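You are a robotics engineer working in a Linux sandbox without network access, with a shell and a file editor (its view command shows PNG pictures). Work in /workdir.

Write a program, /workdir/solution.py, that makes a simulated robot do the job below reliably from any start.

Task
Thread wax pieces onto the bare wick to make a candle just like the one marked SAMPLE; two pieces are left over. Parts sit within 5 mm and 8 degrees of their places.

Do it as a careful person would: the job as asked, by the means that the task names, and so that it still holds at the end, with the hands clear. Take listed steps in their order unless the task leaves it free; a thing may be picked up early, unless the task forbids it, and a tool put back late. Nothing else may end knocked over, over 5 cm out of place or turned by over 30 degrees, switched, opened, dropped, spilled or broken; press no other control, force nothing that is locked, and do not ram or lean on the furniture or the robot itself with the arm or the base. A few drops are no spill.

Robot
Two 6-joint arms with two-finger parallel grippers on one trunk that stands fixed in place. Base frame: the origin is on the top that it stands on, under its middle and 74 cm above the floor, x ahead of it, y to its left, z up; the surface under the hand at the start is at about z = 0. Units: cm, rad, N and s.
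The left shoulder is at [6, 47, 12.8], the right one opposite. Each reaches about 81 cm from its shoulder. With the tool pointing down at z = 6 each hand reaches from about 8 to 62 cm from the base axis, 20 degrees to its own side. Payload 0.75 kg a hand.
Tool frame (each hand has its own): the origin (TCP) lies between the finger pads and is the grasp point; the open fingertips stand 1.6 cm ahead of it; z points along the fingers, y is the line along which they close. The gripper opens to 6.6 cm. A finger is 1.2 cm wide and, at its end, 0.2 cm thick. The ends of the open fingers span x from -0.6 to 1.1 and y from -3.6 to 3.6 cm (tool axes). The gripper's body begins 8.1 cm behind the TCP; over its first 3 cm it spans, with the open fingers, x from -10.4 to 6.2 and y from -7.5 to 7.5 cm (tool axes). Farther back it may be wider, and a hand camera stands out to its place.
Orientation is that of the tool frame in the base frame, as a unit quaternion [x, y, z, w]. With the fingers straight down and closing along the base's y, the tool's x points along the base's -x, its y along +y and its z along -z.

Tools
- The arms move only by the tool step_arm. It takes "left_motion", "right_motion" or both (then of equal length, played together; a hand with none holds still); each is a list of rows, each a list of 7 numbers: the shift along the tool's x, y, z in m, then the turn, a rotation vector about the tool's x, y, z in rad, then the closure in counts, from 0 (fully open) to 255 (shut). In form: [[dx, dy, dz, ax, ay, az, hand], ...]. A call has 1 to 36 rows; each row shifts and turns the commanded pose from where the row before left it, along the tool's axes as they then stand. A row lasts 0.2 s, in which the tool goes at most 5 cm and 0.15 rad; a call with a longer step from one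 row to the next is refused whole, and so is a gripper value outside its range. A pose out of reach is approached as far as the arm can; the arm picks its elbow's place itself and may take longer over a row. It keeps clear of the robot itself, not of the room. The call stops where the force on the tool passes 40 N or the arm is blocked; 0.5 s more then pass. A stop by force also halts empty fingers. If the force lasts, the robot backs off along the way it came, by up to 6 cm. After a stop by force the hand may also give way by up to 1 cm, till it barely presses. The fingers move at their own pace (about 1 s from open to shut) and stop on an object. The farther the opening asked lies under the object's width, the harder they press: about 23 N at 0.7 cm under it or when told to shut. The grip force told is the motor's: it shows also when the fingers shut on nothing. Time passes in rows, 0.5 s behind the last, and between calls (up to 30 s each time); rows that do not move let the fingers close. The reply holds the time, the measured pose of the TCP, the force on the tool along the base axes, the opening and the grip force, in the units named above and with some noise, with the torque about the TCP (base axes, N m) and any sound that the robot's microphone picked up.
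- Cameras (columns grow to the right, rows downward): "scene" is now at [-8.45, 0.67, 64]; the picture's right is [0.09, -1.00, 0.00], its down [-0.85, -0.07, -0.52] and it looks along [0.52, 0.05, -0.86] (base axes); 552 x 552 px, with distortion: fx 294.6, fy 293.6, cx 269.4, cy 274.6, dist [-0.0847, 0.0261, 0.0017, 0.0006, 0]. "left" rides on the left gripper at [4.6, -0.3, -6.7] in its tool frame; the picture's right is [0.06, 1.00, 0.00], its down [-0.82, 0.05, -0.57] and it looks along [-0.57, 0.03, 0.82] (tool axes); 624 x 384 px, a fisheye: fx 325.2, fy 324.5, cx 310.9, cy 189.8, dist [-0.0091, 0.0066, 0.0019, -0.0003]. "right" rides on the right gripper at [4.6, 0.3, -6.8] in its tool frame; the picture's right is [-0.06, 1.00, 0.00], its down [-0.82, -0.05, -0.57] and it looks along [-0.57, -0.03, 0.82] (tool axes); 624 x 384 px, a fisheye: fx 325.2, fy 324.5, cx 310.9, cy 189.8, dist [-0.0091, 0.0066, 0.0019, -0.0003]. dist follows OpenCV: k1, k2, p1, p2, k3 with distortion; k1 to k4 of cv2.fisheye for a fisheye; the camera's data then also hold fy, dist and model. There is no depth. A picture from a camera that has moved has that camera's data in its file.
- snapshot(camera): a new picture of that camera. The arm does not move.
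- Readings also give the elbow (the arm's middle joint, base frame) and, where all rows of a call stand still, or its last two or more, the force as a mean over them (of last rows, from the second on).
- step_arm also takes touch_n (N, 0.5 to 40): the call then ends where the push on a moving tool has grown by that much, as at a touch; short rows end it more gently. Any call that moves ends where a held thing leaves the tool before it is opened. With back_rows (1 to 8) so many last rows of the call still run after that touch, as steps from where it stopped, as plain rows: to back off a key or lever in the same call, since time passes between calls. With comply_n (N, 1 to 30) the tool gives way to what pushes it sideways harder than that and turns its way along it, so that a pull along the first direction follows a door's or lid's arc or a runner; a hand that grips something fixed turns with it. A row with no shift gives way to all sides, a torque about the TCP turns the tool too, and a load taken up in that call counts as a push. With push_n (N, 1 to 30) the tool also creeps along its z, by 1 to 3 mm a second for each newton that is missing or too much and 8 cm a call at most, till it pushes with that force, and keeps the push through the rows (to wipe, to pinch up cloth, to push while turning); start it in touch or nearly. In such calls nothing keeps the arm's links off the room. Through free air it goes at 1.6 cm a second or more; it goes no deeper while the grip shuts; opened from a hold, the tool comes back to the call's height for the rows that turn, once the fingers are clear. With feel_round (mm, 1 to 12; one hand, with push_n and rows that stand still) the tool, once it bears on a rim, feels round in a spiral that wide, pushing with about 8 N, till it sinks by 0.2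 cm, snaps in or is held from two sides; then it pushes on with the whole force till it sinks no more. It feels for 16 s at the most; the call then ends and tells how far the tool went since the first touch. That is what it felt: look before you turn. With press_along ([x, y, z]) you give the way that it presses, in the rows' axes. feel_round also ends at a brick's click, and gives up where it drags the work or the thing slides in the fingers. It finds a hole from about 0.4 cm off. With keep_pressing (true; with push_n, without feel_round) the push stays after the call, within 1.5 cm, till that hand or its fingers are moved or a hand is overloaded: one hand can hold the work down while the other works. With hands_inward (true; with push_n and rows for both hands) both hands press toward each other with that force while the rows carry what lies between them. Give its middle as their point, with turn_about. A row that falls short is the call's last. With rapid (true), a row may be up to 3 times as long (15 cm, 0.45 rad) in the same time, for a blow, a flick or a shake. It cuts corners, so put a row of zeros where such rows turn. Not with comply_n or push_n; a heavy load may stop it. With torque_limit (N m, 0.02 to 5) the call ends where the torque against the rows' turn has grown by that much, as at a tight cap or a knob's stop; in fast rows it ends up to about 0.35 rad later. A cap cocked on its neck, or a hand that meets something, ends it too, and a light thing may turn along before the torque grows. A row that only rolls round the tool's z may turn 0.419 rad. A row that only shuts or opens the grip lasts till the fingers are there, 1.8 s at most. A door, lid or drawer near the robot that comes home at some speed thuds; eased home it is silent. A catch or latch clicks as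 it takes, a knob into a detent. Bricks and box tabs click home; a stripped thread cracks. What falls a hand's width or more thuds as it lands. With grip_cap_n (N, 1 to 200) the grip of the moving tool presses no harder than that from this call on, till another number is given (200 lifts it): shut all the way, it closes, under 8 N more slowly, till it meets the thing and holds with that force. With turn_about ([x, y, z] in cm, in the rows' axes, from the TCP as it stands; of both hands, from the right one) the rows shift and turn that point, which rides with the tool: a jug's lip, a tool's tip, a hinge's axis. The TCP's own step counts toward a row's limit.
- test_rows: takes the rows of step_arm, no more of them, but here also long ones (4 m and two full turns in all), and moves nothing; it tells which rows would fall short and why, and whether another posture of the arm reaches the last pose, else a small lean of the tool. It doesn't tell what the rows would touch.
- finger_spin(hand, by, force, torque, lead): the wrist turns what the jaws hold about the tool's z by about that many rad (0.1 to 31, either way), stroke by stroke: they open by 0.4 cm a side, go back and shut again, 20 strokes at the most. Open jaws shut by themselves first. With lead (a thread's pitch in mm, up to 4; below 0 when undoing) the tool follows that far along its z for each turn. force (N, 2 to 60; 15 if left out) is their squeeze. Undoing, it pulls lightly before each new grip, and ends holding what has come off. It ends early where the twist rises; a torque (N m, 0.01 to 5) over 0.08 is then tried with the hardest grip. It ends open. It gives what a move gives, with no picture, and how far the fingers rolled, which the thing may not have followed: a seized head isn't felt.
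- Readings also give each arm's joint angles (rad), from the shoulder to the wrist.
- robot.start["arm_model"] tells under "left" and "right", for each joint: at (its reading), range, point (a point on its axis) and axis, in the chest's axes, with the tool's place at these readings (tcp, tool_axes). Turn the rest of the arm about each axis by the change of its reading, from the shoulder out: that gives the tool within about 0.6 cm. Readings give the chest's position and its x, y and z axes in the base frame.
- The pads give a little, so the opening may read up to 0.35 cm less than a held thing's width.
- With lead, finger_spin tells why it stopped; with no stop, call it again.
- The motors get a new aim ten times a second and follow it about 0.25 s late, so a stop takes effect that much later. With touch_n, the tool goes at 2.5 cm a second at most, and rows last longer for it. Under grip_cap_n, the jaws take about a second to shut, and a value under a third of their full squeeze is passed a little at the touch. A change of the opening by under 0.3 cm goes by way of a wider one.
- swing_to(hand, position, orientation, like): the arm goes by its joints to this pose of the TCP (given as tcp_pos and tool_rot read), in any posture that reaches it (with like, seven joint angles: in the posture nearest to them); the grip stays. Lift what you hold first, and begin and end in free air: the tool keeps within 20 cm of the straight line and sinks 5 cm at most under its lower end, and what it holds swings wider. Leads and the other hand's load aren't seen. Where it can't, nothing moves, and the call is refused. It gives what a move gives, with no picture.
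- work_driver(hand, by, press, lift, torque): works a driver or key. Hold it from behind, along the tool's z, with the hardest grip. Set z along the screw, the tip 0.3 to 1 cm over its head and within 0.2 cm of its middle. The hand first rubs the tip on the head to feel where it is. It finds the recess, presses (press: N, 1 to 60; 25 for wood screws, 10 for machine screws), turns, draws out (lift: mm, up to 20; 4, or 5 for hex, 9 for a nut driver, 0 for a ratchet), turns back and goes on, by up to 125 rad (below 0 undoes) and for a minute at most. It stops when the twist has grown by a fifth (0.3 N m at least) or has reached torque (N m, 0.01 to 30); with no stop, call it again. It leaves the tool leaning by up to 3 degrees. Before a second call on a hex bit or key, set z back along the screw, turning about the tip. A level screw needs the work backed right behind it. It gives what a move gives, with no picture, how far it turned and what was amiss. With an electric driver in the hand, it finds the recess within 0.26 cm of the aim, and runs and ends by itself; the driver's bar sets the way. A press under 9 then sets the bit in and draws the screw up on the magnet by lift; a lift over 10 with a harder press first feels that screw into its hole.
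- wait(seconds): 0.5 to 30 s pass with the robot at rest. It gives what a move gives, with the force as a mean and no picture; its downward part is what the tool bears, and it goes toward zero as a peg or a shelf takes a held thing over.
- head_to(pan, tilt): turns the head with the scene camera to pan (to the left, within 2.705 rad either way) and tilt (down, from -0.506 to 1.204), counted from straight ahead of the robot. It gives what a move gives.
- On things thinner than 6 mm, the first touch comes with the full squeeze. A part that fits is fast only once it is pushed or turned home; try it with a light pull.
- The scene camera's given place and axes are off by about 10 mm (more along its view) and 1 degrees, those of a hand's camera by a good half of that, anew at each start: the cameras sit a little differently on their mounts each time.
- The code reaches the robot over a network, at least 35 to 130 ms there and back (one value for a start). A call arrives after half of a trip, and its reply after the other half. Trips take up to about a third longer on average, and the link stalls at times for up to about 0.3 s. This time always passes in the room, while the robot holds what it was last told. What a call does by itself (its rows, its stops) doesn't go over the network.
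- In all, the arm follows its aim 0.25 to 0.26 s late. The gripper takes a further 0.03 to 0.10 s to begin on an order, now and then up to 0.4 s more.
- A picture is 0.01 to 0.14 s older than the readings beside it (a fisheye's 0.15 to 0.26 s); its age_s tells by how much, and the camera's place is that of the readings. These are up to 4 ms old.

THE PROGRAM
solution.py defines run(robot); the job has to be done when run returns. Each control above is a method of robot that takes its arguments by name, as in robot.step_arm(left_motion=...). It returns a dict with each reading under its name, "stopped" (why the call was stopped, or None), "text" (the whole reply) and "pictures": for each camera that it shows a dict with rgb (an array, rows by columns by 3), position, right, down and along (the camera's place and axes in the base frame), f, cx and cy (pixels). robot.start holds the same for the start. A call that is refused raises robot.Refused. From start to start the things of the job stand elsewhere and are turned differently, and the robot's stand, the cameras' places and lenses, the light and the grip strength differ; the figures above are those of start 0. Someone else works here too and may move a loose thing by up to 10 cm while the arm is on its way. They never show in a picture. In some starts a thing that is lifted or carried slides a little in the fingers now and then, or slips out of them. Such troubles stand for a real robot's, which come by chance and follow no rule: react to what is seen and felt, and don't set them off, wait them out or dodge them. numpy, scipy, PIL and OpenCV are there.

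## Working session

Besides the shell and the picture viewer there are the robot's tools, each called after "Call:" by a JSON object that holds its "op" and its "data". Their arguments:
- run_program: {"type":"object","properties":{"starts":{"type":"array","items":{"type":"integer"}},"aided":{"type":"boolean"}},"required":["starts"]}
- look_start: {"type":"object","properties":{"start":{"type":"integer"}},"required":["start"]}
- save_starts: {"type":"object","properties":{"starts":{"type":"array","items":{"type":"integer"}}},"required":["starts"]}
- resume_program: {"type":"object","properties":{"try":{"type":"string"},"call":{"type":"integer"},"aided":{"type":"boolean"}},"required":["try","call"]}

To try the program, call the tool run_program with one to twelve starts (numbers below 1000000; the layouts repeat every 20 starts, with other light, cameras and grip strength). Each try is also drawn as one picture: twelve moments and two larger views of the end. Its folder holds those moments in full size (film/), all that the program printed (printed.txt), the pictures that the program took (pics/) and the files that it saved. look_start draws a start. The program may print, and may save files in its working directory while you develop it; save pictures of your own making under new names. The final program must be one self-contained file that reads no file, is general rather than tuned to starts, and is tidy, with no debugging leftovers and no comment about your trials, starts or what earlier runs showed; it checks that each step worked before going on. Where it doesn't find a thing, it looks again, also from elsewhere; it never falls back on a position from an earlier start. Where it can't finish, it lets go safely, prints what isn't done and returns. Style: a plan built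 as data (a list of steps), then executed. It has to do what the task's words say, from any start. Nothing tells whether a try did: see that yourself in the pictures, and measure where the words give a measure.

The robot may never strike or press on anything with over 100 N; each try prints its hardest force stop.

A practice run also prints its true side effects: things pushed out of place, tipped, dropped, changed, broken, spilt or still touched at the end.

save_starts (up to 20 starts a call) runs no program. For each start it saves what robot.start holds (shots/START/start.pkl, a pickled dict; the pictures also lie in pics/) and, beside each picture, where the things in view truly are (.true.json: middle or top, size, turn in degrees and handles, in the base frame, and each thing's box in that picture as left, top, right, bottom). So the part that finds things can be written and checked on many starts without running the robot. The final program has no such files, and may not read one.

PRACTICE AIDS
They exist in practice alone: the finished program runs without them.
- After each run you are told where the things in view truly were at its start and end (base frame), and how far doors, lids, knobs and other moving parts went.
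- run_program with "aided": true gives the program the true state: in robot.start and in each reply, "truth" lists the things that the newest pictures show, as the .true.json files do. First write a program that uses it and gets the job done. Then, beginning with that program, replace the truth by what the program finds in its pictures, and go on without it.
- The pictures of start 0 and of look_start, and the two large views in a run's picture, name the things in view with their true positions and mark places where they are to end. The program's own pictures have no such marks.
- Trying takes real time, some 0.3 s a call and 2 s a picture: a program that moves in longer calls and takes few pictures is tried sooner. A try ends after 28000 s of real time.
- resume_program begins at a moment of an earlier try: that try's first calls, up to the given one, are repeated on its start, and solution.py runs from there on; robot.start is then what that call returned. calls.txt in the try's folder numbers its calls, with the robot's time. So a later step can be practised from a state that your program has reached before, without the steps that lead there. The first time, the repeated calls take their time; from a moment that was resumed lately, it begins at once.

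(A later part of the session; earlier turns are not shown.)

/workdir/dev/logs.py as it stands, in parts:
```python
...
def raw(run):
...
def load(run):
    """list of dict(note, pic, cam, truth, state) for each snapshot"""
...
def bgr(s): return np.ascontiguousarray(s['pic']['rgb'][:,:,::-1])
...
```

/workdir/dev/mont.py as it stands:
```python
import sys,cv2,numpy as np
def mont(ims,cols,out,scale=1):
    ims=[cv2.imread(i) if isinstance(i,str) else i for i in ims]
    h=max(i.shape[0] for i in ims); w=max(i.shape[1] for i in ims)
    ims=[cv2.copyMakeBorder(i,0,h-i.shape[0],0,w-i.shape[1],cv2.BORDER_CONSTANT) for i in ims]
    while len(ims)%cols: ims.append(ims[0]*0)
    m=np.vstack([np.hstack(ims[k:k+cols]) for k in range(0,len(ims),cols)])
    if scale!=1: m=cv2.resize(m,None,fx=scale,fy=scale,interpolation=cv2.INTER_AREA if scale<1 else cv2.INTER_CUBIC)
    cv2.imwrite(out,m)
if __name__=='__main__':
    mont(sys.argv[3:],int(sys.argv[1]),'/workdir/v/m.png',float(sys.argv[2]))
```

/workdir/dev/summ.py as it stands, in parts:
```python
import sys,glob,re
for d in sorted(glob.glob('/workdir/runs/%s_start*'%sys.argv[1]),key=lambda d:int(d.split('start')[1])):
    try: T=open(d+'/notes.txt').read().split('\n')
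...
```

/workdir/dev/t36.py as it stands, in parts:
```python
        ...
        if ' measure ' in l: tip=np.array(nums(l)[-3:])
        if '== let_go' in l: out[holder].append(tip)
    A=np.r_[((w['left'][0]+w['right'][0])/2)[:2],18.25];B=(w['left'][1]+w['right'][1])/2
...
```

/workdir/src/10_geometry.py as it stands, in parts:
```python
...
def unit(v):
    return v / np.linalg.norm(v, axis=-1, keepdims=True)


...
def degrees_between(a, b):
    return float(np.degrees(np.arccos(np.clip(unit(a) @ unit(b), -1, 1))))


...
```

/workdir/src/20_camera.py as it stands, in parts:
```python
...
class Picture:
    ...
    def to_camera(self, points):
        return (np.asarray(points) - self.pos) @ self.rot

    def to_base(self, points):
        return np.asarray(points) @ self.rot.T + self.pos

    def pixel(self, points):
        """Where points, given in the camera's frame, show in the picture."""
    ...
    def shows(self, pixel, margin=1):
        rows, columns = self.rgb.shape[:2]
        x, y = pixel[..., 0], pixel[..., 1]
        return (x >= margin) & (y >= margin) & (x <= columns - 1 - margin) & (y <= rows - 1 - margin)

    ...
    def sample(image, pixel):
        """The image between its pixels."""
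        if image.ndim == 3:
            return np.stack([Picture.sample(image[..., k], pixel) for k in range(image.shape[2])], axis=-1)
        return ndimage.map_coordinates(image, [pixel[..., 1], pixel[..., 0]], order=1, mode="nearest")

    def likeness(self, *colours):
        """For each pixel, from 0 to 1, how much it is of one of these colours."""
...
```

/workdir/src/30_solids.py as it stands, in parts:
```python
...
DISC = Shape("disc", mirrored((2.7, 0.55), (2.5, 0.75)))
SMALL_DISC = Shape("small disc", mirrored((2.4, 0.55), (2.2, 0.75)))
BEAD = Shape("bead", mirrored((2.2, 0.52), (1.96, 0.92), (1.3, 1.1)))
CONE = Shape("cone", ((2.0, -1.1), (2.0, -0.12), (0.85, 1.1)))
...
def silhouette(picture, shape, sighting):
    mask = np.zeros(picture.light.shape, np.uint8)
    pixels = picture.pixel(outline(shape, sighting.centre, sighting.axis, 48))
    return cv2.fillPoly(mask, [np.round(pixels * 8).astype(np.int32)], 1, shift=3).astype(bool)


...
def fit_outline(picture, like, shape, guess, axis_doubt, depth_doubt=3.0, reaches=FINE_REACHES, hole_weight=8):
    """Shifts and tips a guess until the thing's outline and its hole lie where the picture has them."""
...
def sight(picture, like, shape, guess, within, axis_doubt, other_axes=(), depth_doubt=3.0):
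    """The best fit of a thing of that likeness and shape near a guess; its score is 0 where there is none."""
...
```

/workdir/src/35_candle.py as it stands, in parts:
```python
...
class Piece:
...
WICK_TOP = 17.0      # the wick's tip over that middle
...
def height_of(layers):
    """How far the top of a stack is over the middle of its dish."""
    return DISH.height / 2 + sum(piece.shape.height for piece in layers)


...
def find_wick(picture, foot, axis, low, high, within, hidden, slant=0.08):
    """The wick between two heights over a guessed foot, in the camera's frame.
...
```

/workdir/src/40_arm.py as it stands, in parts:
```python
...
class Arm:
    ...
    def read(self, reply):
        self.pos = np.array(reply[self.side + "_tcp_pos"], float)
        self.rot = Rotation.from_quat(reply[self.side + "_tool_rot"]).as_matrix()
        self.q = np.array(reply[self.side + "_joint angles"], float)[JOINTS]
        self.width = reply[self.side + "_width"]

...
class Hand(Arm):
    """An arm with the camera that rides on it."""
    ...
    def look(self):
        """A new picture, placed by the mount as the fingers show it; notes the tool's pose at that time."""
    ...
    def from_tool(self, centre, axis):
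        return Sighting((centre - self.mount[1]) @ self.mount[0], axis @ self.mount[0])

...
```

View /workdir/v/m.png

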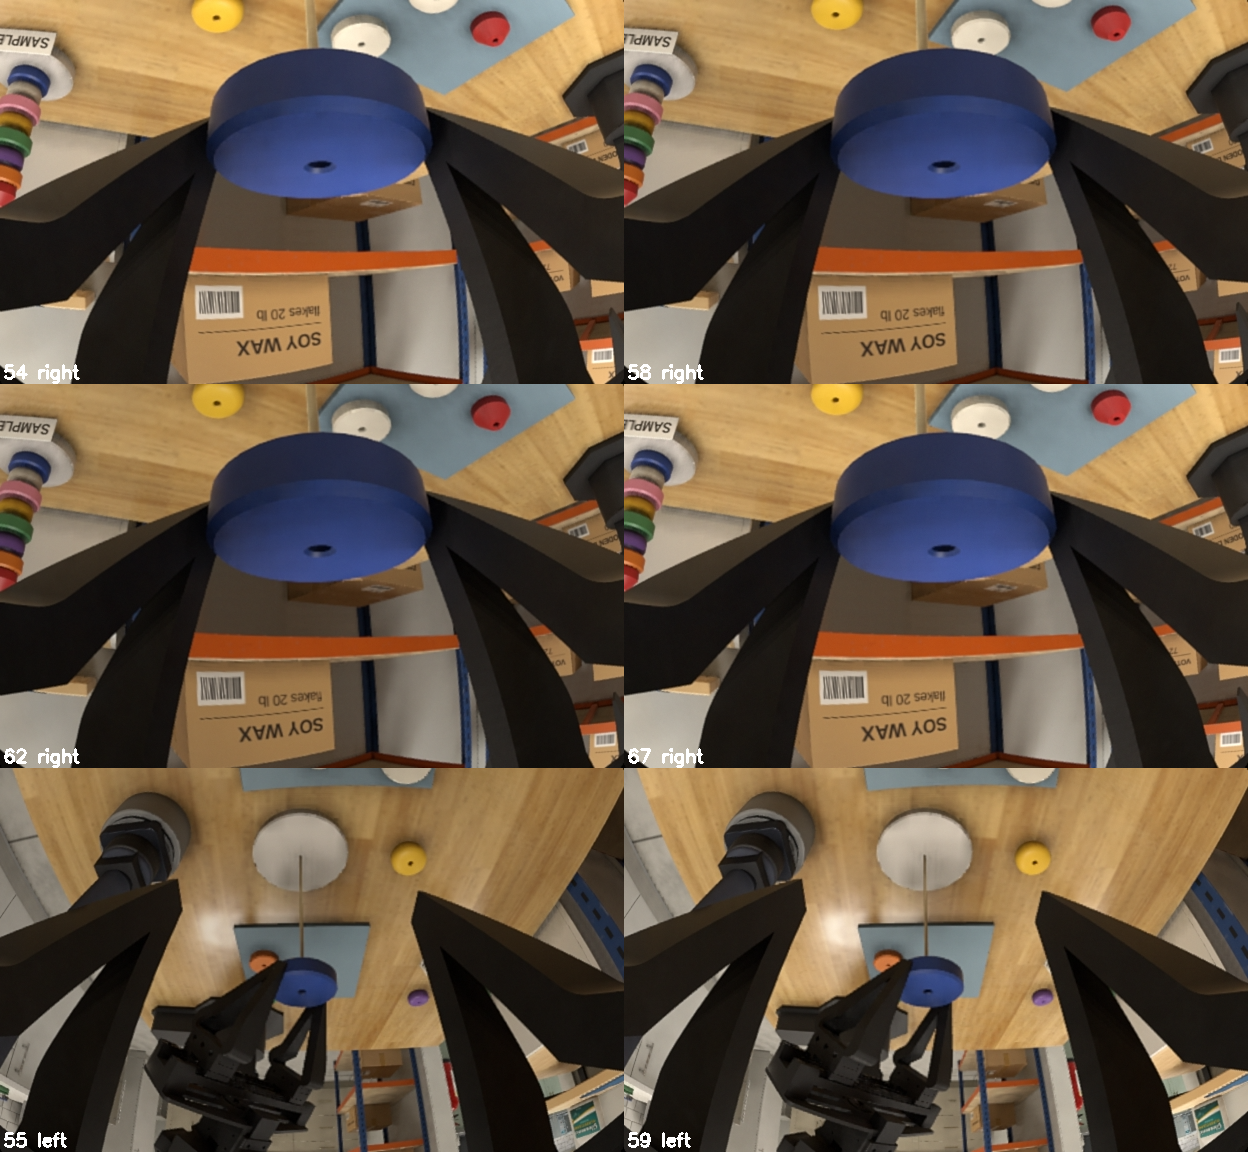

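```bash
cd /workdir/dev; cat lib.py; cat > t49.py <<'E'
from logs import *; from lib import *
run='020_start122'
log=raw(run);start=log[0][2]
L={s['call']:s for s in load(run)}
class R:
    def __init__(s): s.start=start
    def snapshot(s,camera): return {'pictures':{camera:s.pic}}
r=R();h=Hand(r,'right');h.grip=255
up=np.array([0.06,0.02,1.]);
print([e[1]['text'] for e in log if e[0]=='note' and '  dish ' in e[1]['text']][:8])
ims=[]
for c in (54,58,62,67):
    r.pic=L[c]['pic'];own=h.look()
    guess=h.from_tool(np.array([0.23,0,1.14]),unit(np.array([-0.6,0,-0.8])))
    held=sight(own,own.likeness('blue'),DISC,guess,1.5,0.3)
    mouth=own.to_base(held.centre-held.axis*0.75)
    upb=own.rot@held.axis
    foot=np.array([17.55,-3.2,17.5])-17*upb
    n,plain=find_wick(own,own.to_camera(foot),upb@own.rot,0.9,16.5,1.7,silhouette(own,DISC,held))
    nb=own.rot@n
    print(c,mouth,upb,nb,plain,nb@(mouth-own.pos))
    im=bgr(L[c]).copy()
    f=own.to_camera(foot);a=upb@own.rot;f=f-n*(n@f);a=unit(a-n*(n@a))
    for t in np.arange(10,19,.25):
        p=own.pixel(f+t*a);cv2.circle(im,tuple(int(v) for v in p),0,(0,0,255),-1)
    p=own.pixel(own.to_camera(mouth));cv2.circle(im,tuple(int(v) for v in p),2,(0,255,0),-1)
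    ims.append(im[0:200,210:420])
mont(ims,4,'/workdir/v/m.png',2.0)
E
python3 t49.py
```

```text
import glob as _g
for _f in sorted(_g.glob('/workdir/src/*.py')):
    exec(compile(open(_f).read(), _f, 'exec'))
np.set_printoptions(suppress=True,linewidth=200,precision=2)
def shape_of(name):
    if 'dish' in name: return DISH
    return SMALL_DISC if 'orange' in name else {'disc':DISC,'bead':BEAD,'cone':CONE}[name.split()[2]]
def draw(im,P,shape,s,k=1,col=(0,255,0)):
    for p in P.pixel(outline(shape,s.centre,s.axis,60)):
        cv2.circle(im,(int((p[0]+.5)*k),int((p[1]+.5)*k)),1,col,-1)
    p=P.pixel(s.centre+s.axis*shape.height/2);cv2.circle(im,(int((p[0]+.5)*k),int((p[1]+.5)*k)),2,(0,255,255),-1)
def crop(P,shape,s,size=220,txt='',col=(0,255,0)):
    px=P.pixel(outline(shape,s.centre,s.axis,60));m=px.mean(0);h=np.abs(px-m).max()*1.25;k=size/2/h
    M=np.array([[k,0,size/2-k*m[0]],[0,k,size/2-k*m[1]]])
    im=cv2.warpAffine(P.rgb[:,:,::-1].astype(np.uint8),M,(size,size),flags=cv2.INTER_CUBIC)
    for p in px: cv2.circle(im,tuple((M@[*p,1]).round().astype(int)),1,col,-1)
    cv2.circle(im,tuple((M@[*P.pixel(s.centre+s.axis*shape.height/2),1]).round().astype(int)),2,(0,255,255),-1)
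    cv2.putText(im,txt,(2,12),0,.42,(255,255,255))
    return im
_M={}
def mount_of(start,side):
    key=(id(start),side)
    if key not in _M:
        class R: pass
        R.start=start
        a=Arm(R,side);P=Picture(start['pictures'][side])
        Rn=a.rot_at.T@P.rot;tn=a.rot_at.T@(P.pos-a.tcp_at)
        _M[key]=(Rn,tn,*fit_mount(P,Rn,tn)[:2],P.cast)
    return _M[key]
def hand_picture(s):
    Rn,tn,Rm,tm,cast=mount_of(s['start'],s['cam'])
    P=Picture(s['pic'],cast);Rt=P.rot@Rn.T;pt=P.pos-Rt@tn
    P.rot=Rt@Rm;P.pos=pt+Rt@tm;P.tool=(Rt,pt)
    return P
def note(*a): print(*['%.2f'%p if isinstance(p,(float,np.floating)) else p for p in a])
['  dish 0.00 0.00 [16.05 -3.02  0.88] [0.06 0.02 1.  ] wick 0.87', '  dish 0.00 0.00 [16.17 -3.13  1.26] [0.06 0.03 1.  ] wick 0.86', '  dish 0.00 0.00 [15.93 -2.79  0.58] [0.06 0.01 1.  ] wick 0.85', '  dish 0.00 0.00 [17.08 -2.73  0.87] [ 0.01 -0.03  1.  ] wick 0.86', '  dish 0.00 0.00 [16.83 -3.22  0.92] [ 0.01 -0.01  1.  ] wick 0.81', '  dish 0.00 0.00 [17.14 -2.57  1.04] [ 0.01 -0.03  1.  ] wick 0.81', '  dish 0.00 0.00 [16.13 -3.04  1.23] [0.06 0.02 1.  ] wick 0.90', '  dish 0.00 0.00 [16.13 -3.03  1.16] [0.06 0.03 1.  ] wick 0.86']
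54 [17.5  -3.42 18.  ] [ 0.   -0.03  1.  ] [-0.64  0.77  0.02] 0.6439609527587891 -0.35618606071278697
58 [17.57 -2.91 18.35] [ 0.01 -0.02  1.  ] [-0.54  0.84  0.03] 0.5840052366256714 0.48536182598686495
62 [17.57 -3.44 17.93] [ 0.01 -0.03  1.  ] [-0.63  0.77  0.03] 0.6837462186813354 -0.36023430310549126
67 [17.51 -2.87 18.32] [ 0.01 -0.03  1.  ] [-0.53  0.85  0.03] 0.6074760556221008 0.518281141784695
```

View /workdir/v/m.png

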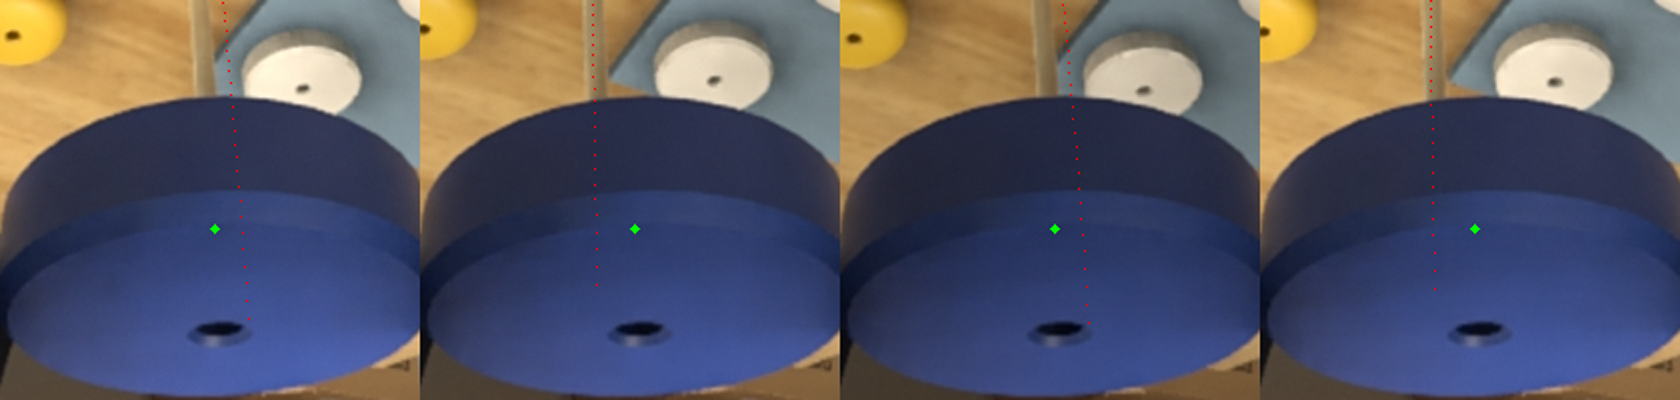

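```bash
cd /workdir/dev; nproc; free -g | head -2; cat > mk_wick.py <<'E'
from logs import *; from lib import *
import re
from multiprocessing import Pool
ORDER=[Piece(c,s) for c,s in (('blue',DISC),('white',BEAD),('pink',DISC),('yellow',BEAD),('green',DISC),('purple',BEAD),('orange',SMALL_DISC),('red',CONE))]
vec=lambda t:[np.array(v.split(),float) for v in re.findall(r'\[([^\]]*)\]',t)]
def one(run):
    cv2.setNumThreads(1)
    try: log=raw(run)
    except Exception: return []
    start=log[0][2]
    class R:
        def __init__(s): s.start=start
        def snapshot(s,camera): return {'pictures':{camera:s.pic}}
    r=R();H={c:Hand(r,c) for c in ('left','right')}
    n=0;snaps=[];cur=[];out=[];piece=None
    for name,kw,rep in log[1:]:
        if name!='note':
            n+=1
            if name=='snapshot' and kw['camera']!='scene': snaps.append((n,kw['camera'],rep['pictures'][kw['camera']]))
            continue
        t=kw['text']
        if t.startswith('== carry'): cur=[];piece=[p for p in ORDER if t.endswith(str(p))][0]
        if t.startswith('  held'): held=vec(t)
        if t.startswith('  measure'): cur.append((snaps[-2],held,vec(t)[-1],t))
        if t.startswith('== let_go'):
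            tip=np.mean([c[2] for c in cur[-2:]],axis=0)
            for k,((call,cam,pic),held,est,t) in enumerate(cur):
                h=H[cam];h.grip=255;r.pic=pic;own=h.look()
                s=h.from_tool(held[0],unit(held[1]))
                s=fit_outline(own,own.likeness(piece.colour),piece.shape,s,0.3)
                up=own.rot@s.axis
                if k==0 or degrees_between(up,up0)<4: up0=up
                low=height_of(ORDER[:ORDER.index(piece)])+0.3
                foot,axis=own.to_camera(tip-WICK_TOP*up0),up0@own.rot
                side=unit(np.cross(axis,foot));heights=np.arange(low,WICK_TOP-0.5,0.1);offs=np.arange(-100,101)*0.03
                px=own.pixel(foot+heights[:,None,None]*axis+offs[:,None]*side)
                shown=own.shows(px)&(own.sample(silhouette(own,piece.shape,s).astype(np.float32),px)==0)
                keep=shown[:,60:141].mean(axis=1)>0.3
                out.append(dict(run=run,call=call,piece=str(piece),k=k,n=len(cur),heights=heights[keep],strip=own.sample(own.root,px)[keep].astype(np.float16),shown=shown[keep],
                    est=(est-tip)@own.rot@side,dist=np.linalg.norm(foot+15*axis),text=t,cast=own.cast))
    return out
runs=[d.split('/')[-1] for pat in sys.argv[1:] for d in sorted(glob.glob('/workdir/runs/%s_start*'%pat))]
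with Pool(2) as p: D=sum(p.map(one,runs),[])
pickle.dump(D,open('/workdir/dev/wicks.pkl','wb'))
e=np.array([d['est'] for d in D]);print(len(D),[(t,int((abs(e)>t).sum())) for t in (0.1,0.2,0.3,0.4,0.6)])
E
time python3 mk_wick.py 019 020; df -h /workdir | tail -1
```

```text
2
               total        used        free      shared  buff/cache   available
Mem:               3           0           3           0           0           3
846 [(0.1, 35), (0.2, 6), (0.3, 2), (0.4, 2), (0.6, 0)]
/dev/vda        252G  5.6G   76G   7% /
real	0m28.235s
user	0m52.659s
sys	0m0.818s
```

```bash
cd /workdir/dev; cat > meas.py <<'E'
import sys,re
run,piece=sys.argv[1].split(':');on=False
print(sys.argv[1])
for l in open(f'/workdir/runs/{run}/notes.txt'):
    if '== ' in l: on=('== thread '+piece) in l
    if on and ('measure' in l or 'try on' in l or 'TROUBLE' in l): print(re.sub(r'rough \[[^\]]*\]|creep \[[^\]]*\]','',l.rstrip()))
    if on and 'come down' in l and len(sys.argv)>2: print(l.rstrip())
E
for a in 020_start100:green 020_start101:pink 020_start112:white 020_start116:yellow 020_start117:yellow 020_start118:green; do python3 meas.py $a; done
```

```text
020_start100:green
 202   measure 0.97 0.93 1.00 wick 0.39 0.54  aside [0.34 0.09] gap 1.89 tilt 1.11  tip [29.24  5.62 18.1 ]
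 206   measure 0.87 0.91 0.97 wick 0.31 0.62  aside [-0.15 -0.1 ] gap 0.70 tilt -0.14  tip [29.36  5.71 17.96]
 210   measure 0.87 0.91 1.00 wick 0.26 0.60  aside [0.21 0.05] gap 0.58 tilt 0.77  tip [29.24  5.67 17.94]
 213   measure 0.85 0.92 0.89 wick 0.34 0.61  aside [-0.23 -0.11] gap 0.61 tilt -0.81  tip [29.4   5.78 17.88]
 216   measure 0.83 0.92 1.00 wick 0.33 0.58  aside [0.15 0.24] gap 0.41 tilt 0.74  tip [29.29  5.56 18.03]
 220   measure 0.85 0.91 1.00 wick 0.29 0.65  aside [-0.04 -0.17] gap 0.67 tilt 0.24  tip [29.33  5.72 17.94]
 223   measure 0.85 0.92 1.00 wick 0.32 0.65  aside [-0.03  0.04] gap -0.40 tilt 1.06  tip [29.33  5.56 18.  ]
 223   try on -0.35 gap -0.40 turned 0.10
 226   measure 0.97 0.93 0.49 wick 0.34 0.70  aside [-0.02 -0.08] gap -1.09 tilt 0.05  tip [29.37  5.68 17.89]
 226   try on -1.20 gap -1.09 turned 0.14
020_start101:pink
 132   measure 0.87 0.92 1.00 wick 0.68 0.74  aside [-0.25  0.42] gap 2.29 tilt 2.17  tip [27.26 -8.07 17.66]
 137   measure 0.97 0.94 0.51 wick 0.66 0.64  aside [-0.16 -0.35] gap 0.89 tilt 1.81  tip [27.19 -7.73 17.5 ]
 140   measure 0.98 0.94 0.81 wick 0.63 0.69  aside [0.08 0.05] gap 0.55 tilt 1.68  tip [27.22 -7.85 17.51]
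 143   measure 0.97 0.93 0.60 wick 0.60 0.72  aside [0.07 0.16] gap 0.09 tilt 1.75  tip [27.17 -7.85 17.55]
 143   try on -0.35 gap 0.09 turned 0.70
 146   measure 0.98 0.93 0.78 wick 0.61 0.74  aside [0.08 0.01] gap -0.13 tilt 2.08  tip [27.2  -7.92 17.54]
 146   try on -1.20 gap -0.13 turned 0.03
 153   measure 0.98 0.93 0.46 wick 0.66 0.75  aside [ 0.31 -0.13] gap 1.93 tilt 1.95  tip [27.12 -7.76 17.53]
 156   measure 0.92 0.93 0.94 wick 0.64 0.72  aside [-0.14  0.31] gap 0.50 tilt 1.61  tip [27.21 -8.   17.64]
 159   measure 0.98 0.93 0.58 wick 0.66 0.75  aside [ 0.04 -0.26] gap 0.79 tilt 2.31  tip [27.2  -7.73 17.44]
 164   measure 0.98 0.92 0.71 wick 0.65 0.70  aside [-0.05  0.09] gap 0.19 tilt 2.15  tip [27.19 -7.88 17.53]
 167   measure 1.00 0.92 0.63 wick 0.62 0.69  aside [-0.02 -0.  ] gap -0.03 tilt 1.91  tip [27.21 -7.85 17.49]
 167   try on -0.35 gap -0.03 turned 0.05
 170   measure 0.98 0.93 0.77 wick 0.63 0.69  aside [-0.01 -0.13] gap -0.89 tilt 1.96  tip [27.24 -7.7  17.37]
 170   try on -1.20 gap -0.89 turned 0.28
020_start112:white
  90   measure 0.93 0.96 0.42 wick 0.47 0.74  aside [-0.45  0.11] gap 2.21 tilt -1.10  tip [23.61  0.36 18.08]
  95   measure 0.98 0.97 0.79 wick 0.46 0.79  aside [-0.13  0.11] gap 0.75 tilt 0.40  tip [23.69  0.27 17.99]
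 100   measure 0.91 0.96 0.64 wick 0.47 0.78  aside [-0.15 -0.  ] gap 0.57 tilt 0.19  tip [23.7   0.25 18.  ]
 103   measure 0.93 0.97 0.70 wick 0.50 0.79  aside [ 0.12 -0.12] gap 0.61 tilt -0.32  tip [23.66  0.31 17.89]
 108   measure 0.90 0.95 1.00 wick 0.48 0.82  aside [0.06 0.34] gap 0.47 tilt -0.23  tip [23.73  0.1  18.05]
 113   measure 0.91 0.95 1.00 wick 0.48 0.79  aside [-0.07 -0.17] gap 0.64 tilt -0.00  tip [23.68  0.27 17.94]
 117   measure 0.93 0.94 1.00 wick 0.49 0.80  aside [0.03 0.1 ] gap 0.50 tilt 0.19  tip [23.72  0.19 17.96]
 120   measure 0.91 0.97 1.00 wick 0.47 0.82  aside [0.13 0.13] gap -0.28 tilt -0.15  tip [23.73  0.23 17.96]
 120   try on -0.35 gap -0.28 turned 0.53
 123   measure 0.91 0.96 1.00 wick 0.47 0.85  aside [0.1  0.12] gap -1.15 tilt -0.03  tip [23.74  0.24 17.94]
 123   try on -1.20 gap -1.15 turned 0.80
020_start116:yellow
 169   measure 0.92 0.87 0.61 wick 0.48 0.57  aside [0.1 0. ] gap 2.20 tilt 0.83  tip [34.33  1.42 17.47]
 172   measure 0.95 0.88 0.87 wick 0.47 0.64  aside [-0.19  0.15] gap 0.75 tilt 1.46  tip [34.44  1.36 17.3 ]
 176   measure 0.88 0.83 0.78 wick 0.48 0.66  aside [ 0.14 -0.14] gap 0.42 tilt 0.04  tip [34.38  1.46 17.38]
 181   measure 0.93 0.87 0.84 wick 0.46 0.63  aside [-0.17  0.25] gap 0.61 tilt 1.00  tip [34.45  1.36 17.32]
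 184   measure 0.91 0.85 0.87 wick 0.46 0.68  aside [ 0.2  -0.14] gap 0.49 tilt -0.12  tip [34.39  1.45 17.32]
 188   measure 0.90 0.87 0.78 wick 0.42 0.63  aside [ 0.05 -0.07] gap 0.66 tilt -0.73  tip [34.37  1.53 17.43]
 191   measure 0.90 0.87 0.87 wick 0.40 0.66  aside [ 0.02 -0.14] gap 0.02 tilt -0.15  tip [34.4   1.47 17.37]
 191   try on -0.35 gap 0.02 turned 0.14
 194   measure 0.91 0.85 0.79 wick 0.39 0.67  aside [ 0.03 -0.11] gap -0.74 tilt -0.03  tip [34.37  1.44 17.3 ]
 194   try on -1.20 gap -0.74 turned 0.15
 197   measure 0.90 0.87 0.87 wick 0.37 0.68  aside [ 0.05 -0.07] gap -1.13 tilt -0.02  tip [34.39  1.43 17.28]
 197   try on -1.30 gap -1.13 turned 0.09
020_start117:yellow
 160   measure 1.00 0.87 0.64 wick 0.56 0.68  aside [-0.07 -0.03] gap 2.07 tilt 0.38  tip [32.9   0.41 17.95]
 165   measure 0.95 0.88 1.00 wick 0.53 0.69  aside [-0.13 -0.12] gap 0.57 tilt 0.11  tip [32.96  0.55 18.02]
 168   measure 0.97 0.89 0.66 wick 0.57 0.72  aside [0.1  0.18] gap 0.66 tilt 0.19  tip [32.88  0.36 17.91]
 173   measure 0.95 0.89 0.79 wick 0.53 0.70  aside [-0.15 -0.2 ] gap 0.50 tilt -0.13  tip [32.9   0.45 18.01]
 176   measure 0.95 0.89 0.70 wick 0.52 0.70  aside [0.06 0.08] gap 0.65 tilt 0.14  tip [32.88  0.41 17.94]
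 179   measure 0.96 0.89 1.00 wick 0.49 0.72  aside [-0.01 -0.1 ] gap -0.27 tilt -0.01  tip [32.96  0.57 18.09]
 179   try on -0.35 gap -0.27 turned 0.14
 182   measure 0.96 0.87 0.83 wick 0.49 0.72  aside [0.1  0.02] gap -0.84 tilt -0.15  tip [32.89  0.45 17.95]
 182   try on -1.20 gap -0.84 turned 0.28
020_start118:green
 208   measure 0.90 0.89 0.92 wick 0.56 0.61  aside [0.18 0.29] gap 1.94 tilt 0.77  tip [32.45 -1.98 18.08]
 212   measure 0.90 0.91 0.55 wick 0.56 0.61  aside [-0.06 -0.18] gap 0.74 tilt 0.53  tip [32.5  -1.89 17.99]
 215   measure 0.88 0.90 0.58 wick 0.57 0.66  aside [-0.04  0.3 ] gap 0.38 tilt 1.07  tip [32.59 -2.14 18.13]
 219   measure 0.90 0.91 0.88 wick 0.50 0.64  aside [ 0.17 -0.19] gap 0.66 tilt 1.37  tip [32.44 -1.99 18.04]
 223   measure 0.90 0.91 0.90 wick 0.51 0.62  aside [-0.01 -0.03] gap 0.62 tilt 1.48  tip [32.48 -2.03 18.07]
 226   measure 0.90 0.91 0.26 wick 0.52 0.64  aside [-0.06  0.06] gap -0.29 tilt 0.97  tip [32.53 -2.   18.07]
 226   try on -0.35 gap -0.29 turned 0.09
 229   measure 0.90 0.92 0.31 wick 0.56 0.63  aside [-0.05 -0.1 ] gap -0.72 tilt 0.09  tip [32.52 -1.9  17.96]
 229   try on -1.20 gap -0.72 turned 0.12
 232   measure 0.95 0.93 0.00 wick 0.57 0.59  aside [-0.02  0.1 ] gap -1.45 tilt 1.79  tip [32.52 -2.07 18.08]
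 232   try on -1.30 gap -1.45 turned 0.74
```

```bash
cd /workdir/dev; python3 - <<'E'
s=open('mk_wick.py').read()
s=s.replace("if t.startswith('== let_go'):\n            tip=np.mean([c[2] for c in cur[-2:]],axis=0)","if t.startswith('== let_go') or t.startswith('TROUBLE thread') and '122' in run:\n            tip=np.mean([c[2] for c in cur[-2:]],axis=0)\n            if '122' in run and piece.colour=='blue': tip=np.array([17.58,-3.38,17.38])")
open('mk_wick.py','w').write(s)
E
python3 mk_wick.py 018 019 020
cat > ev_wick.py <<'E'
from lib import *
import pickle,sys
D=pickle.load(open('wicks.pkl','rb'))
def resp(d,steady=0.0,span=2,sig=1.2,dim=0.6,core=4,flank=9,sc=0.35,sc2=0.35,dim2=0.6):
    raw=d['strip'].astype(np.float32)
    strip=ndimage.gaussian_filter1d(raw,sig,axis=0)
    shade=unit(strip.mean(axis=1,keepdims=True))
    s0=strip
    strip=strip-dim*shade*np.sum(strip*shade,axis=2,keepdims=True)
    n=strip.shape[1]-2*flank
    left,way=strip[:,:n],strip[:,2*flank:]-strip[:,:n]
    size=np.sum(way**2,axis=2)+1e-3;r=0
    for k in range(flank-core,flank+core+1):
        rest=strip[:,k:k+n]-left
        part=np.clip(np.sum(rest*way,axis=2)/size,0,1)
        r=r+np.tanh(np.linalg.norm(rest-part[...,None]*way,axis=2)/sc)/(2*core+1)
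    if steady:
        g=ndimage.gaussian_filter1d(raw,span,axis=0,order=1,mode='nearest')*2.5*span
        sh=unit(s0);g=g-dim2*sh*np.sum(g*sh,axis=2,keepdims=True)
        ch=ndimage.uniform_filter1d(np.tanh(np.linalg.norm(g,axis=2)/sc2),2*core+1,axis=1)[:,flank:-flank]
        r=r*(1-steady*ch)+1e-6
    sh=d['shown']
    return r*sh[:,:n]*sh[:,2*flank:],(np.arange(n)-n//2)*0.03
def ev(show=0,**kw):
    M=[];E=[];P=[]
    for d in D:
        r,offs=resp(d,**kw);k=np.abs(offs)<1.7;r,offs=r[:,k],offs[k]
        ok=(r>0).mean(axis=1)>0.9
        if ok.sum()<5: M.append(np.nan);E.append(np.nan);P.append(np.nan);continue
        h,r=d['heights'][ok],r[ok];mid=h.mean();rows=np.arange(len(h))[:,None];slopes=np.linspace(-.08,.08,21)
        sums=np.array([ndimage.map_coordinates(r,np.broadcast_arrays(rows,np.arange(len(offs))+s*(h[:,None]-mid)/0.03),order=1).mean(axis=0) for s in slopes])
        merit=sums-0.02*(slopes[:,None]/.08)**2
        near=np.abs(offs)<0.24;far=np.abs(offs)>0.33
        M.append(merit[:,near].max()-merit[:,far].max())
        bs,b=np.unravel_index(np.argmax(merit),merit.shape)
        nr=np.abs(offs-offs[b])<0.2;w=np.maximum(sums[bs]-0.6*sums[bs,b],0)*nr
        E.append(w@offs/w.sum()+slopes[bs]*(17-mid));P.append(sums[bs,b]-np.median(sums[bs]))
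    M,E,P=map(np.array,(M,E,P))
    print(kw,'n',np.isfinite(M).sum(),'margin<0,.05,.1,.2:',[(M<t).sum() for t in (0,.05,.1,.2)],'err>.15,.25,.4',[(abs(E)>t).sum() for t in (.15,.25,.4)],'med',np.nanmedian(abs(E)).round(3),'plain pct',np.nanpercentile(P,[0,1,10,50]))
    if show:
        ims=[]
        for i in np.argsort(np.nan_to_num(M,nan=9))[:show]:
            d=D[i];print(d['run'],d['call'],d['piece'],M[i].round(2),E[i].round(2),P[i].round(2))
            im=np.clip(d['strip'].astype(np.float32)**2-4,0,255).astype(np.uint8)[::-1,:,::-1]*d['shown'][::-1,:,None]
            ims.append(cv2.resize(np.ascontiguousarray(im),(301,150)))
        from mont import mont;mont(ims,4,'/workdir/v/m.png',1.0)
if __name__=='__main__':
    ev(16)
    ev(steady=1.0);ev(steady=1.0,sc2=0.7);ev(steady=1.0,dim2=0.85);ev(steady=1.0,span=3,dim2=0.85)
E
time python3 ev_wick.py
```

```text
1145 [(0.1, 49), (0.2, 11), (0.3, 9), (0.4, 4), (0.6, 0)]
{} n 1110 margin<0,.05,.1,.2: [np.int64(21), np.int64(26), np.int64(57), np.int64(139)] err>.15,.25,.4 [np.int64(87), np.int64(23), np.int64(1)] med 0.043 plain pct [0.38 0.52 0.64 0.74]
020_start120 185 yellow bead -0.45 0.05 0.85
020_start120 182 yellow bead -0.42 0.05 0.85
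018_start13 42 blue disc -0.4 -0.35 0.75
019_start113 47 blue disc -0.31 -0.36 0.79
020_start118 268 purple bead -0.28 0.16 0.76
020_start101 279 green disc -0.19 -0.19 0.7
020_start106 312 red cone -0.18 0.31 0.7
020_start100 292 orange small disc -0.12 -0.33 0.69
020_start122 87 blue disc -0.1 0.34 0.7
019_start113 289 orange small disc -0.1 -0.31 0.67
020_start122 70 blue disc -0.1 0.33 0.7
020_start118 265 purple bead -0.08 0.08 0.75
020_start122 78 blue disc -0.08 0.38 0.7
020_start122 62 blue disc -0.06 0.34 0.7
020_start122 54 blue disc -0.05 0.38 0.66
020_start122 112 blue disc -0.05 0.35 0.69
{'steady': 1.0} n 1110 margin<0,.05,.1,.2: [np.int64(112), np.int64(142), np.int64(183), np.int64(291)] err>.15,.25,.4 [np.int64(218), np.int64(111), np.int64(70)] med 0.065 plain pct [0.06 0.1  0.21 0.46]
{'steady': 1.0, 'sc2': 0.7} n 1110 margin<0,.05,.1,.2: [np.int64(69), np.int64(100), np.int64(118), np.int64(191)] err>.15,.25,.4 [np.int64(144), np.int64(70), np.int64(45)] med 0.056 plain pct [0.06 0.15 0.36 0.59]
{'steady': 1.0, 'dim2': 0.85} n 1110 margin<0,.05,.1,.2: [np.int64(67), np.int64(97), np.int64(127), np.int64(204)] err>.15,.25,.4 [np.int64(143), np.int64(69), np.int64(42)] med 0.055 plain pct [0.06 0.13 0.34 0.54]
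{'steady': 1.0, 'span': 3, 'dim2': 0.85} n 1110 margin<0,.05,.1,.2: [np.int64(107), np.int64(130), np.int64(160), np.int64(270)] err>.15,.25,.4 [np.int64(192), np.int64(109), np.int64(73)] med 0.061 plain pct [0.05 0.09 0.24 0.48]
real	0m35.787s
user	0m35.560s
sys	0m0.191s
```

View /workdir/v/m.png

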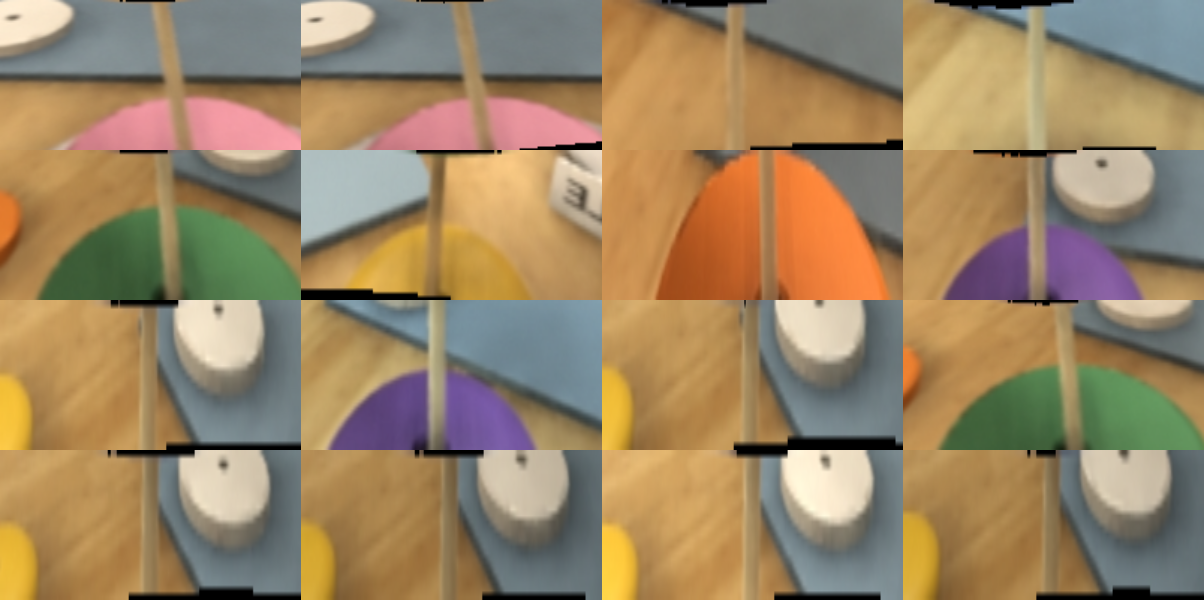

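```bash
cd /workdir/dev; cat > ev_wick2.py <<'E'
from ev_wick import *
def resp2(d,half=5,sig=1.2,dim=0.6,sc=0.35,mix=0.5,core=4,flank=9,sx=1.2,power=0.5):
    r,offs=resp(d,core=core,flank=flank)
    raw=d['strip'].astype(np.float32)
    s=ndimage.gaussian_filter1d(raw,sig,axis=0)
    g=ndimage.gaussian_filter1d(s,sx,axis=1,order=1)*5
    sh=unit(s);g=g-dim*sh*np.sum(g*sh,axis=2,keepdims=True)
    e=np.tanh(np.linalg.norm(g,axis=2)/sc)
    pair=(np.roll(e,half,axis=1)*np.roll(e,-half,axis=1))**power
    return (r>0)*((1-mix)*r+mix*pair[:,flank:-flank]),offs
def peak(d,f,**kw):
    r,offs=f(d,**kw);k=np.abs(offs)<1.7;r,offs=r[:,k],offs[k]
    ok=(r>0).mean(axis=1)>0.9
    if ok.sum()<5: return None
    h,r=d['heights'][ok],r[ok];mid=h.mean();rows=np.arange(len(h))[:,None];slopes=np.linspace(-.08,.08,11)
    sums=np.array([ndimage.map_coordinates(r,np.broadcast_arrays(rows,np.arange(len(offs))+s*(h[:,None]-mid)/0.03),order=1).mean(axis=0) for s in slopes])
    merit=sums-0.02*(slopes[:,None]/.08)**2
    bs,b=np.unravel_index(np.argmax(merit),merit.shape)
    nr=np.abs(offs-offs[b])<0.2;w=np.maximum(sums[bs]-0.6*sums[bs,b],0)*nr
    return merit.max(axis=0),offs,w@offs/w.sum(),w@offs/w.sum()+slopes[bs]*(17-mid),sums[bs,b]-np.median(sums[bs])
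G=[peak(d,resp) for d in D];G=[None if g is None else (g[2]-0.3 if d['run']=='020_start122' and d['piece']=='blue disc' and g[3]>0.22 else g[2]) for g,d in zip(G,D)]
def ev2(f,**kw):
    M=[];E=[];P=[];S=[]
    for d,g in zip(D,G):
        if g is None: continue
        m,offs,o,e,p=peak(d,f,**kw)
        M.append(m[np.abs(offs-g)<0.13].max()-m[np.abs(offs-g)>0.24].max());E.append(e);P.append(p);S.append(d['run']=='020_start122' and d['piece']=='blue disc')
    M,E,P,S=map(np.array,(M,E,P,S))
    print(kw,'margin<0,.05,.1,.2:',[int((M<t).sum()) for t in (0,.05,.1,.2)],'122:',M[S].min().round(2),'err>.15,.25',[int((abs(E)>t).sum()) for t in (.15,.25)],'med',np.median(abs(E)).round(3),'plain',np.percentile(P,[0,1,10,50]),flush=True)
if __name__=='__main__':
    ev2(resp);ev2(resp,core=3,flank=7);ev2(resp,core=4,flank=7);ev2(resp,core=4,flank=8);ev2(resp,core=3,flank=6)
    ev2(resp2);ev2(resp2,mix=1.0);ev2(resp2,mix=0.5,flank=7);ev2(resp2,mix=0.5,flank=7,sc=0.7)
E
time python3 ev_wick2.py
```

```text
{} margin<0,.05,.1,.2: [8, 19, 51, 122] 122: -0.11 err>.15,.25 [86, 23] med 0.044 plain [0.38 0.52 0.64 0.74]
{'core': 3, 'flank': 7} margin<0,.05,.1,.2: [3, 8, 21, 71] 122: -0.05 err>.15,.25 [83, 16] med 0.046 plain [0.48 0.58 0.71 0.79]
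{'core': 4, 'flank': 7} margin<0,.05,.1,.2: [3, 8, 18, 65] 122: -0.07 err>.15,.25 [84, 18] med 0.044 plain [0.46 0.57 0.7  0.79]
{'core': 4, 'flank': 8} margin<0,.05,.1,.2: [7, 12, 28, 93] 122: -0.09 err>.15,.25 [82, 23] med 0.044 plain [0.44 0.55 0.67 0.77]
{'core': 3, 'flank': 6} margin<0,.05,.1,.2: [5, 9, 15, 50] 122: -0.02 err>.15,.25 [82, 11] med 0.048 plain [0.45 0.57 0.71 0.8 ]
{} margin<0,.05,.1,.2: [4, 8, 47, 131] 122: -0.03 err>.15,.25 [80, 12] med 0.045 plain [0.36 0.46 0.57 0.67]
{'mix': 1.0} margin<0,.05,.1,.2: [2, 10, 62, 256] 122: 0.04 err>.15,.25 [90, 15] med 0.049 plain [0.36 0.39 0.49 0.6 ]
{'mix': 0.5, 'flank': 7} margin<0,.05,.1,.2: [2, 7, 22, 95] 122: -0.01 err>.15,.25 [74, 15] med 0.044 plain [0.39 0.48 0.61 0.69]
{'mix': 0.5, 'flank': 7, 'sc': 0.7} margin<0,.05,.1,.2: [2, 3, 11, 51] 122: -0.0 err>.15,.25 [72, 13] med 0.042 plain [0.42 0.52 0.66 0.75]
real	0m55.839s
user	0m54.875s
sys	0m1.070s
```

```bash
cd /workdir/dev; python3 - <<'E'
from ev_wick2 import *
for kw in (dict(core=3,flank=7,sc=0.5),dict(core=3,flank=7,sc=0.7),dict(core=4,flank=7,sc=0.7),dict(core=4,flank=7,sc=1.0),dict(core=4,flank=7,sc=0.5,dim=0.3),dict(core=4,flank=7,sc=0.7,dim=0.0),dict(core=4,flank=7,sc=0.35,dim=0.8)): ev2(resp,**kw)
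for kw in (dict(mix=0.5,flank=7,sc=1.0),dict(mix=0.7,flank=7,sc=0.7),dict(mix=0.7,flank=7,sc=0.7,power=1),dict(mix=0.7,flank=7,sc=1.0,dim=0.3),dict(mix=0.7,flank=7,sc=0.7,half=4)): ev2(resp2,**kw)
E
```

```text
{'core': 3, 'flank': 7, 'sc': 0.5} margin<0,.05,.1,.2: [3, 9, 14, 39] 122: -0.07 err>.15,.25 [92, 16] med 0.046 plain [0.43 0.54 0.7  0.81]
{'core': 3, 'flank': 7, 'sc': 0.7} margin<0,.05,.1,.2: [3, 10, 13, 38] 122: -0.09 err>.15,.25 [89, 17] med 0.046 plain [0.38 0.48 0.64 0.79]
{'core': 4, 'flank': 7, 'sc': 0.7} margin<0,.05,.1,.2: [4, 11, 15, 34] 122: -0.1 err>.15,.25 [87, 18] med 0.045 plain [0.36 0.46 0.62 0.77]
{'core': 4, 'flank': 7, 'sc': 1.0} margin<0,.05,.1,.2: [7, 11, 16, 38] 122: -0.11 err>.15,.25 [85, 19] med 0.045 plain [0.29 0.39 0.53 0.7 ]
{'core': 4, 'flank': 7, 'sc': 0.5, 'dim': 0.3} margin<0,.05,.1,.2: [7, 13, 28, 83] 122: -0.05 err>.15,.25 [96, 23] med 0.044 plain [0.46 0.55 0.7  0.79]
{'core': 4, 'flank': 7, 'sc': 0.7, 'dim': 0.0} margin<0,.05,.1,.2: [7, 19, 32, 87] 122: -0.05 err>.15,.25 [100, 23] med 0.047 plain [0.47 0.52 0.68 0.8 ]
{'core': 4, 'flank': 7, 'sc': 0.35, 'dim': 0.8} margin<0,.05,.1,.2: [4, 7, 9, 28] 122: -0.09 err>.15,.25 [83, 17] med 0.044 plain [0.39 0.53 0.68 0.81]
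{'mix': 0.5, 'flank': 7, 'sc': 1.0} margin<0,.05,.1,.2: [2, 3, 11, 46] 122: -0.01 err>.15,.25 [76, 13] med 0.043 plain [0.41 0.51 0.65 0.75]
{'mix': 0.7, 'flank': 7, 'sc': 0.7} margin<0,.05,.1,.2: [1, 3, 9, 51] 122: 0.02 err>.15,.25 [74, 10] med 0.043 plain [0.43 0.51 0.64 0.73]
{'mix': 0.7, 'flank': 7, 'sc': 0.7, 'power': 1} margin<0,.05,.1,.2: [1, 2, 6, 24] 122: 0.04 err>.15,.25 [78, 12] med 0.044 plain [0.43 0.56 0.68 0.8 ]
{'mix': 0.7, 'flank': 7, 'sc': 1.0, 'dim': 0.3} margin<0,.05,.1,.2: [1, 3, 13, 61] 122: 0.01 err>.15,.25 [75, 11] med 0.045 plain [0.44 0.5  0.63 0.72]
{'mix': 0.7, 'flank': 7, 'sc': 0.7, 'half': 4} margin<0,.05,.1,.2: [4, 10, 22, 57] 122: -0.0 err>.15,.25 [81, 14] med 0.047 plain [0.39 0.46 0.6  0.7 ]
```

```bash
cd /workdir/dev; python3 - <<'E'
from ev_wick2 import *
for kw in (dict(mix=1,flank=7,sc=0.7,power=1),dict(mix=1,flank=7,sc=0.5,power=1,dim=0.8),dict(mix=0.7,flank=7,sc=0.5,power=1,dim=0.8),dict(mix=0.5,flank=7,sc=0.7,power=1),dict(mix=0.7,flank=7,sc=0.7,power=1,sx=0.7),dict(mix=0.7,flank=7,sc=0.7,power=1,sx=1.8)): ev2(resp2,**kw)
E
```

```text
{'mix': 1, 'flank': 7, 'sc': 0.7, 'power': 1} margin<0,.05,.1,.2: [2, 2, 6, 21] 122: 0.09 err>.15,.25 [84, 15] med 0.045 plain [0.43 0.53 0.66 0.81]
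{'mix': 1, 'flank': 7, 'sc': 0.5, 'power': 1, 'dim': 0.8} margin<0,.05,.1,.2: [1, 1, 4, 19] 122: 0.12 err>.15,.25 [81, 13] med 0.045 plain [0.42 0.51 0.64 0.8 ]
{'mix': 0.7, 'flank': 7, 'sc': 0.5, 'power': 1, 'dim': 0.8} margin<0,.05,.1,.2: [1, 1, 6, 26] 122: 0.07 err>.15,.25 [76, 10] med 0.043 plain [0.44 0.53 0.66 0.8 ]
{'mix': 0.5, 'flank': 7, 'sc': 0.7, 'power': 1} margin<0,.05,.1,.2: [1, 3, 8, 33] 122: 0.01 err>.15,.25 [78, 12] med 0.042 plain [0.45 0.55 0.69 0.8 ]
{'mix': 0.7, 'flank': 7, 'sc': 0.7, 'power': 1, 'sx': 0.7} margin<0,.05,.1,.2: [1, 2, 5, 19] 122: 0.03 err>.15,.25 [78, 12] med 0.044 plain [0.5  0.6  0.7  0.82]
{'mix': 0.7, 'flank': 7, 'sc': 0.7, 'power': 1, 'sx': 1.8} margin<0,.05,.1,.2: [1, 3, 11, 40] 122: 0.03 err>.15,.25 [77, 12] med 0.043 plain [0.37 0.49 0.63 0.77]
```

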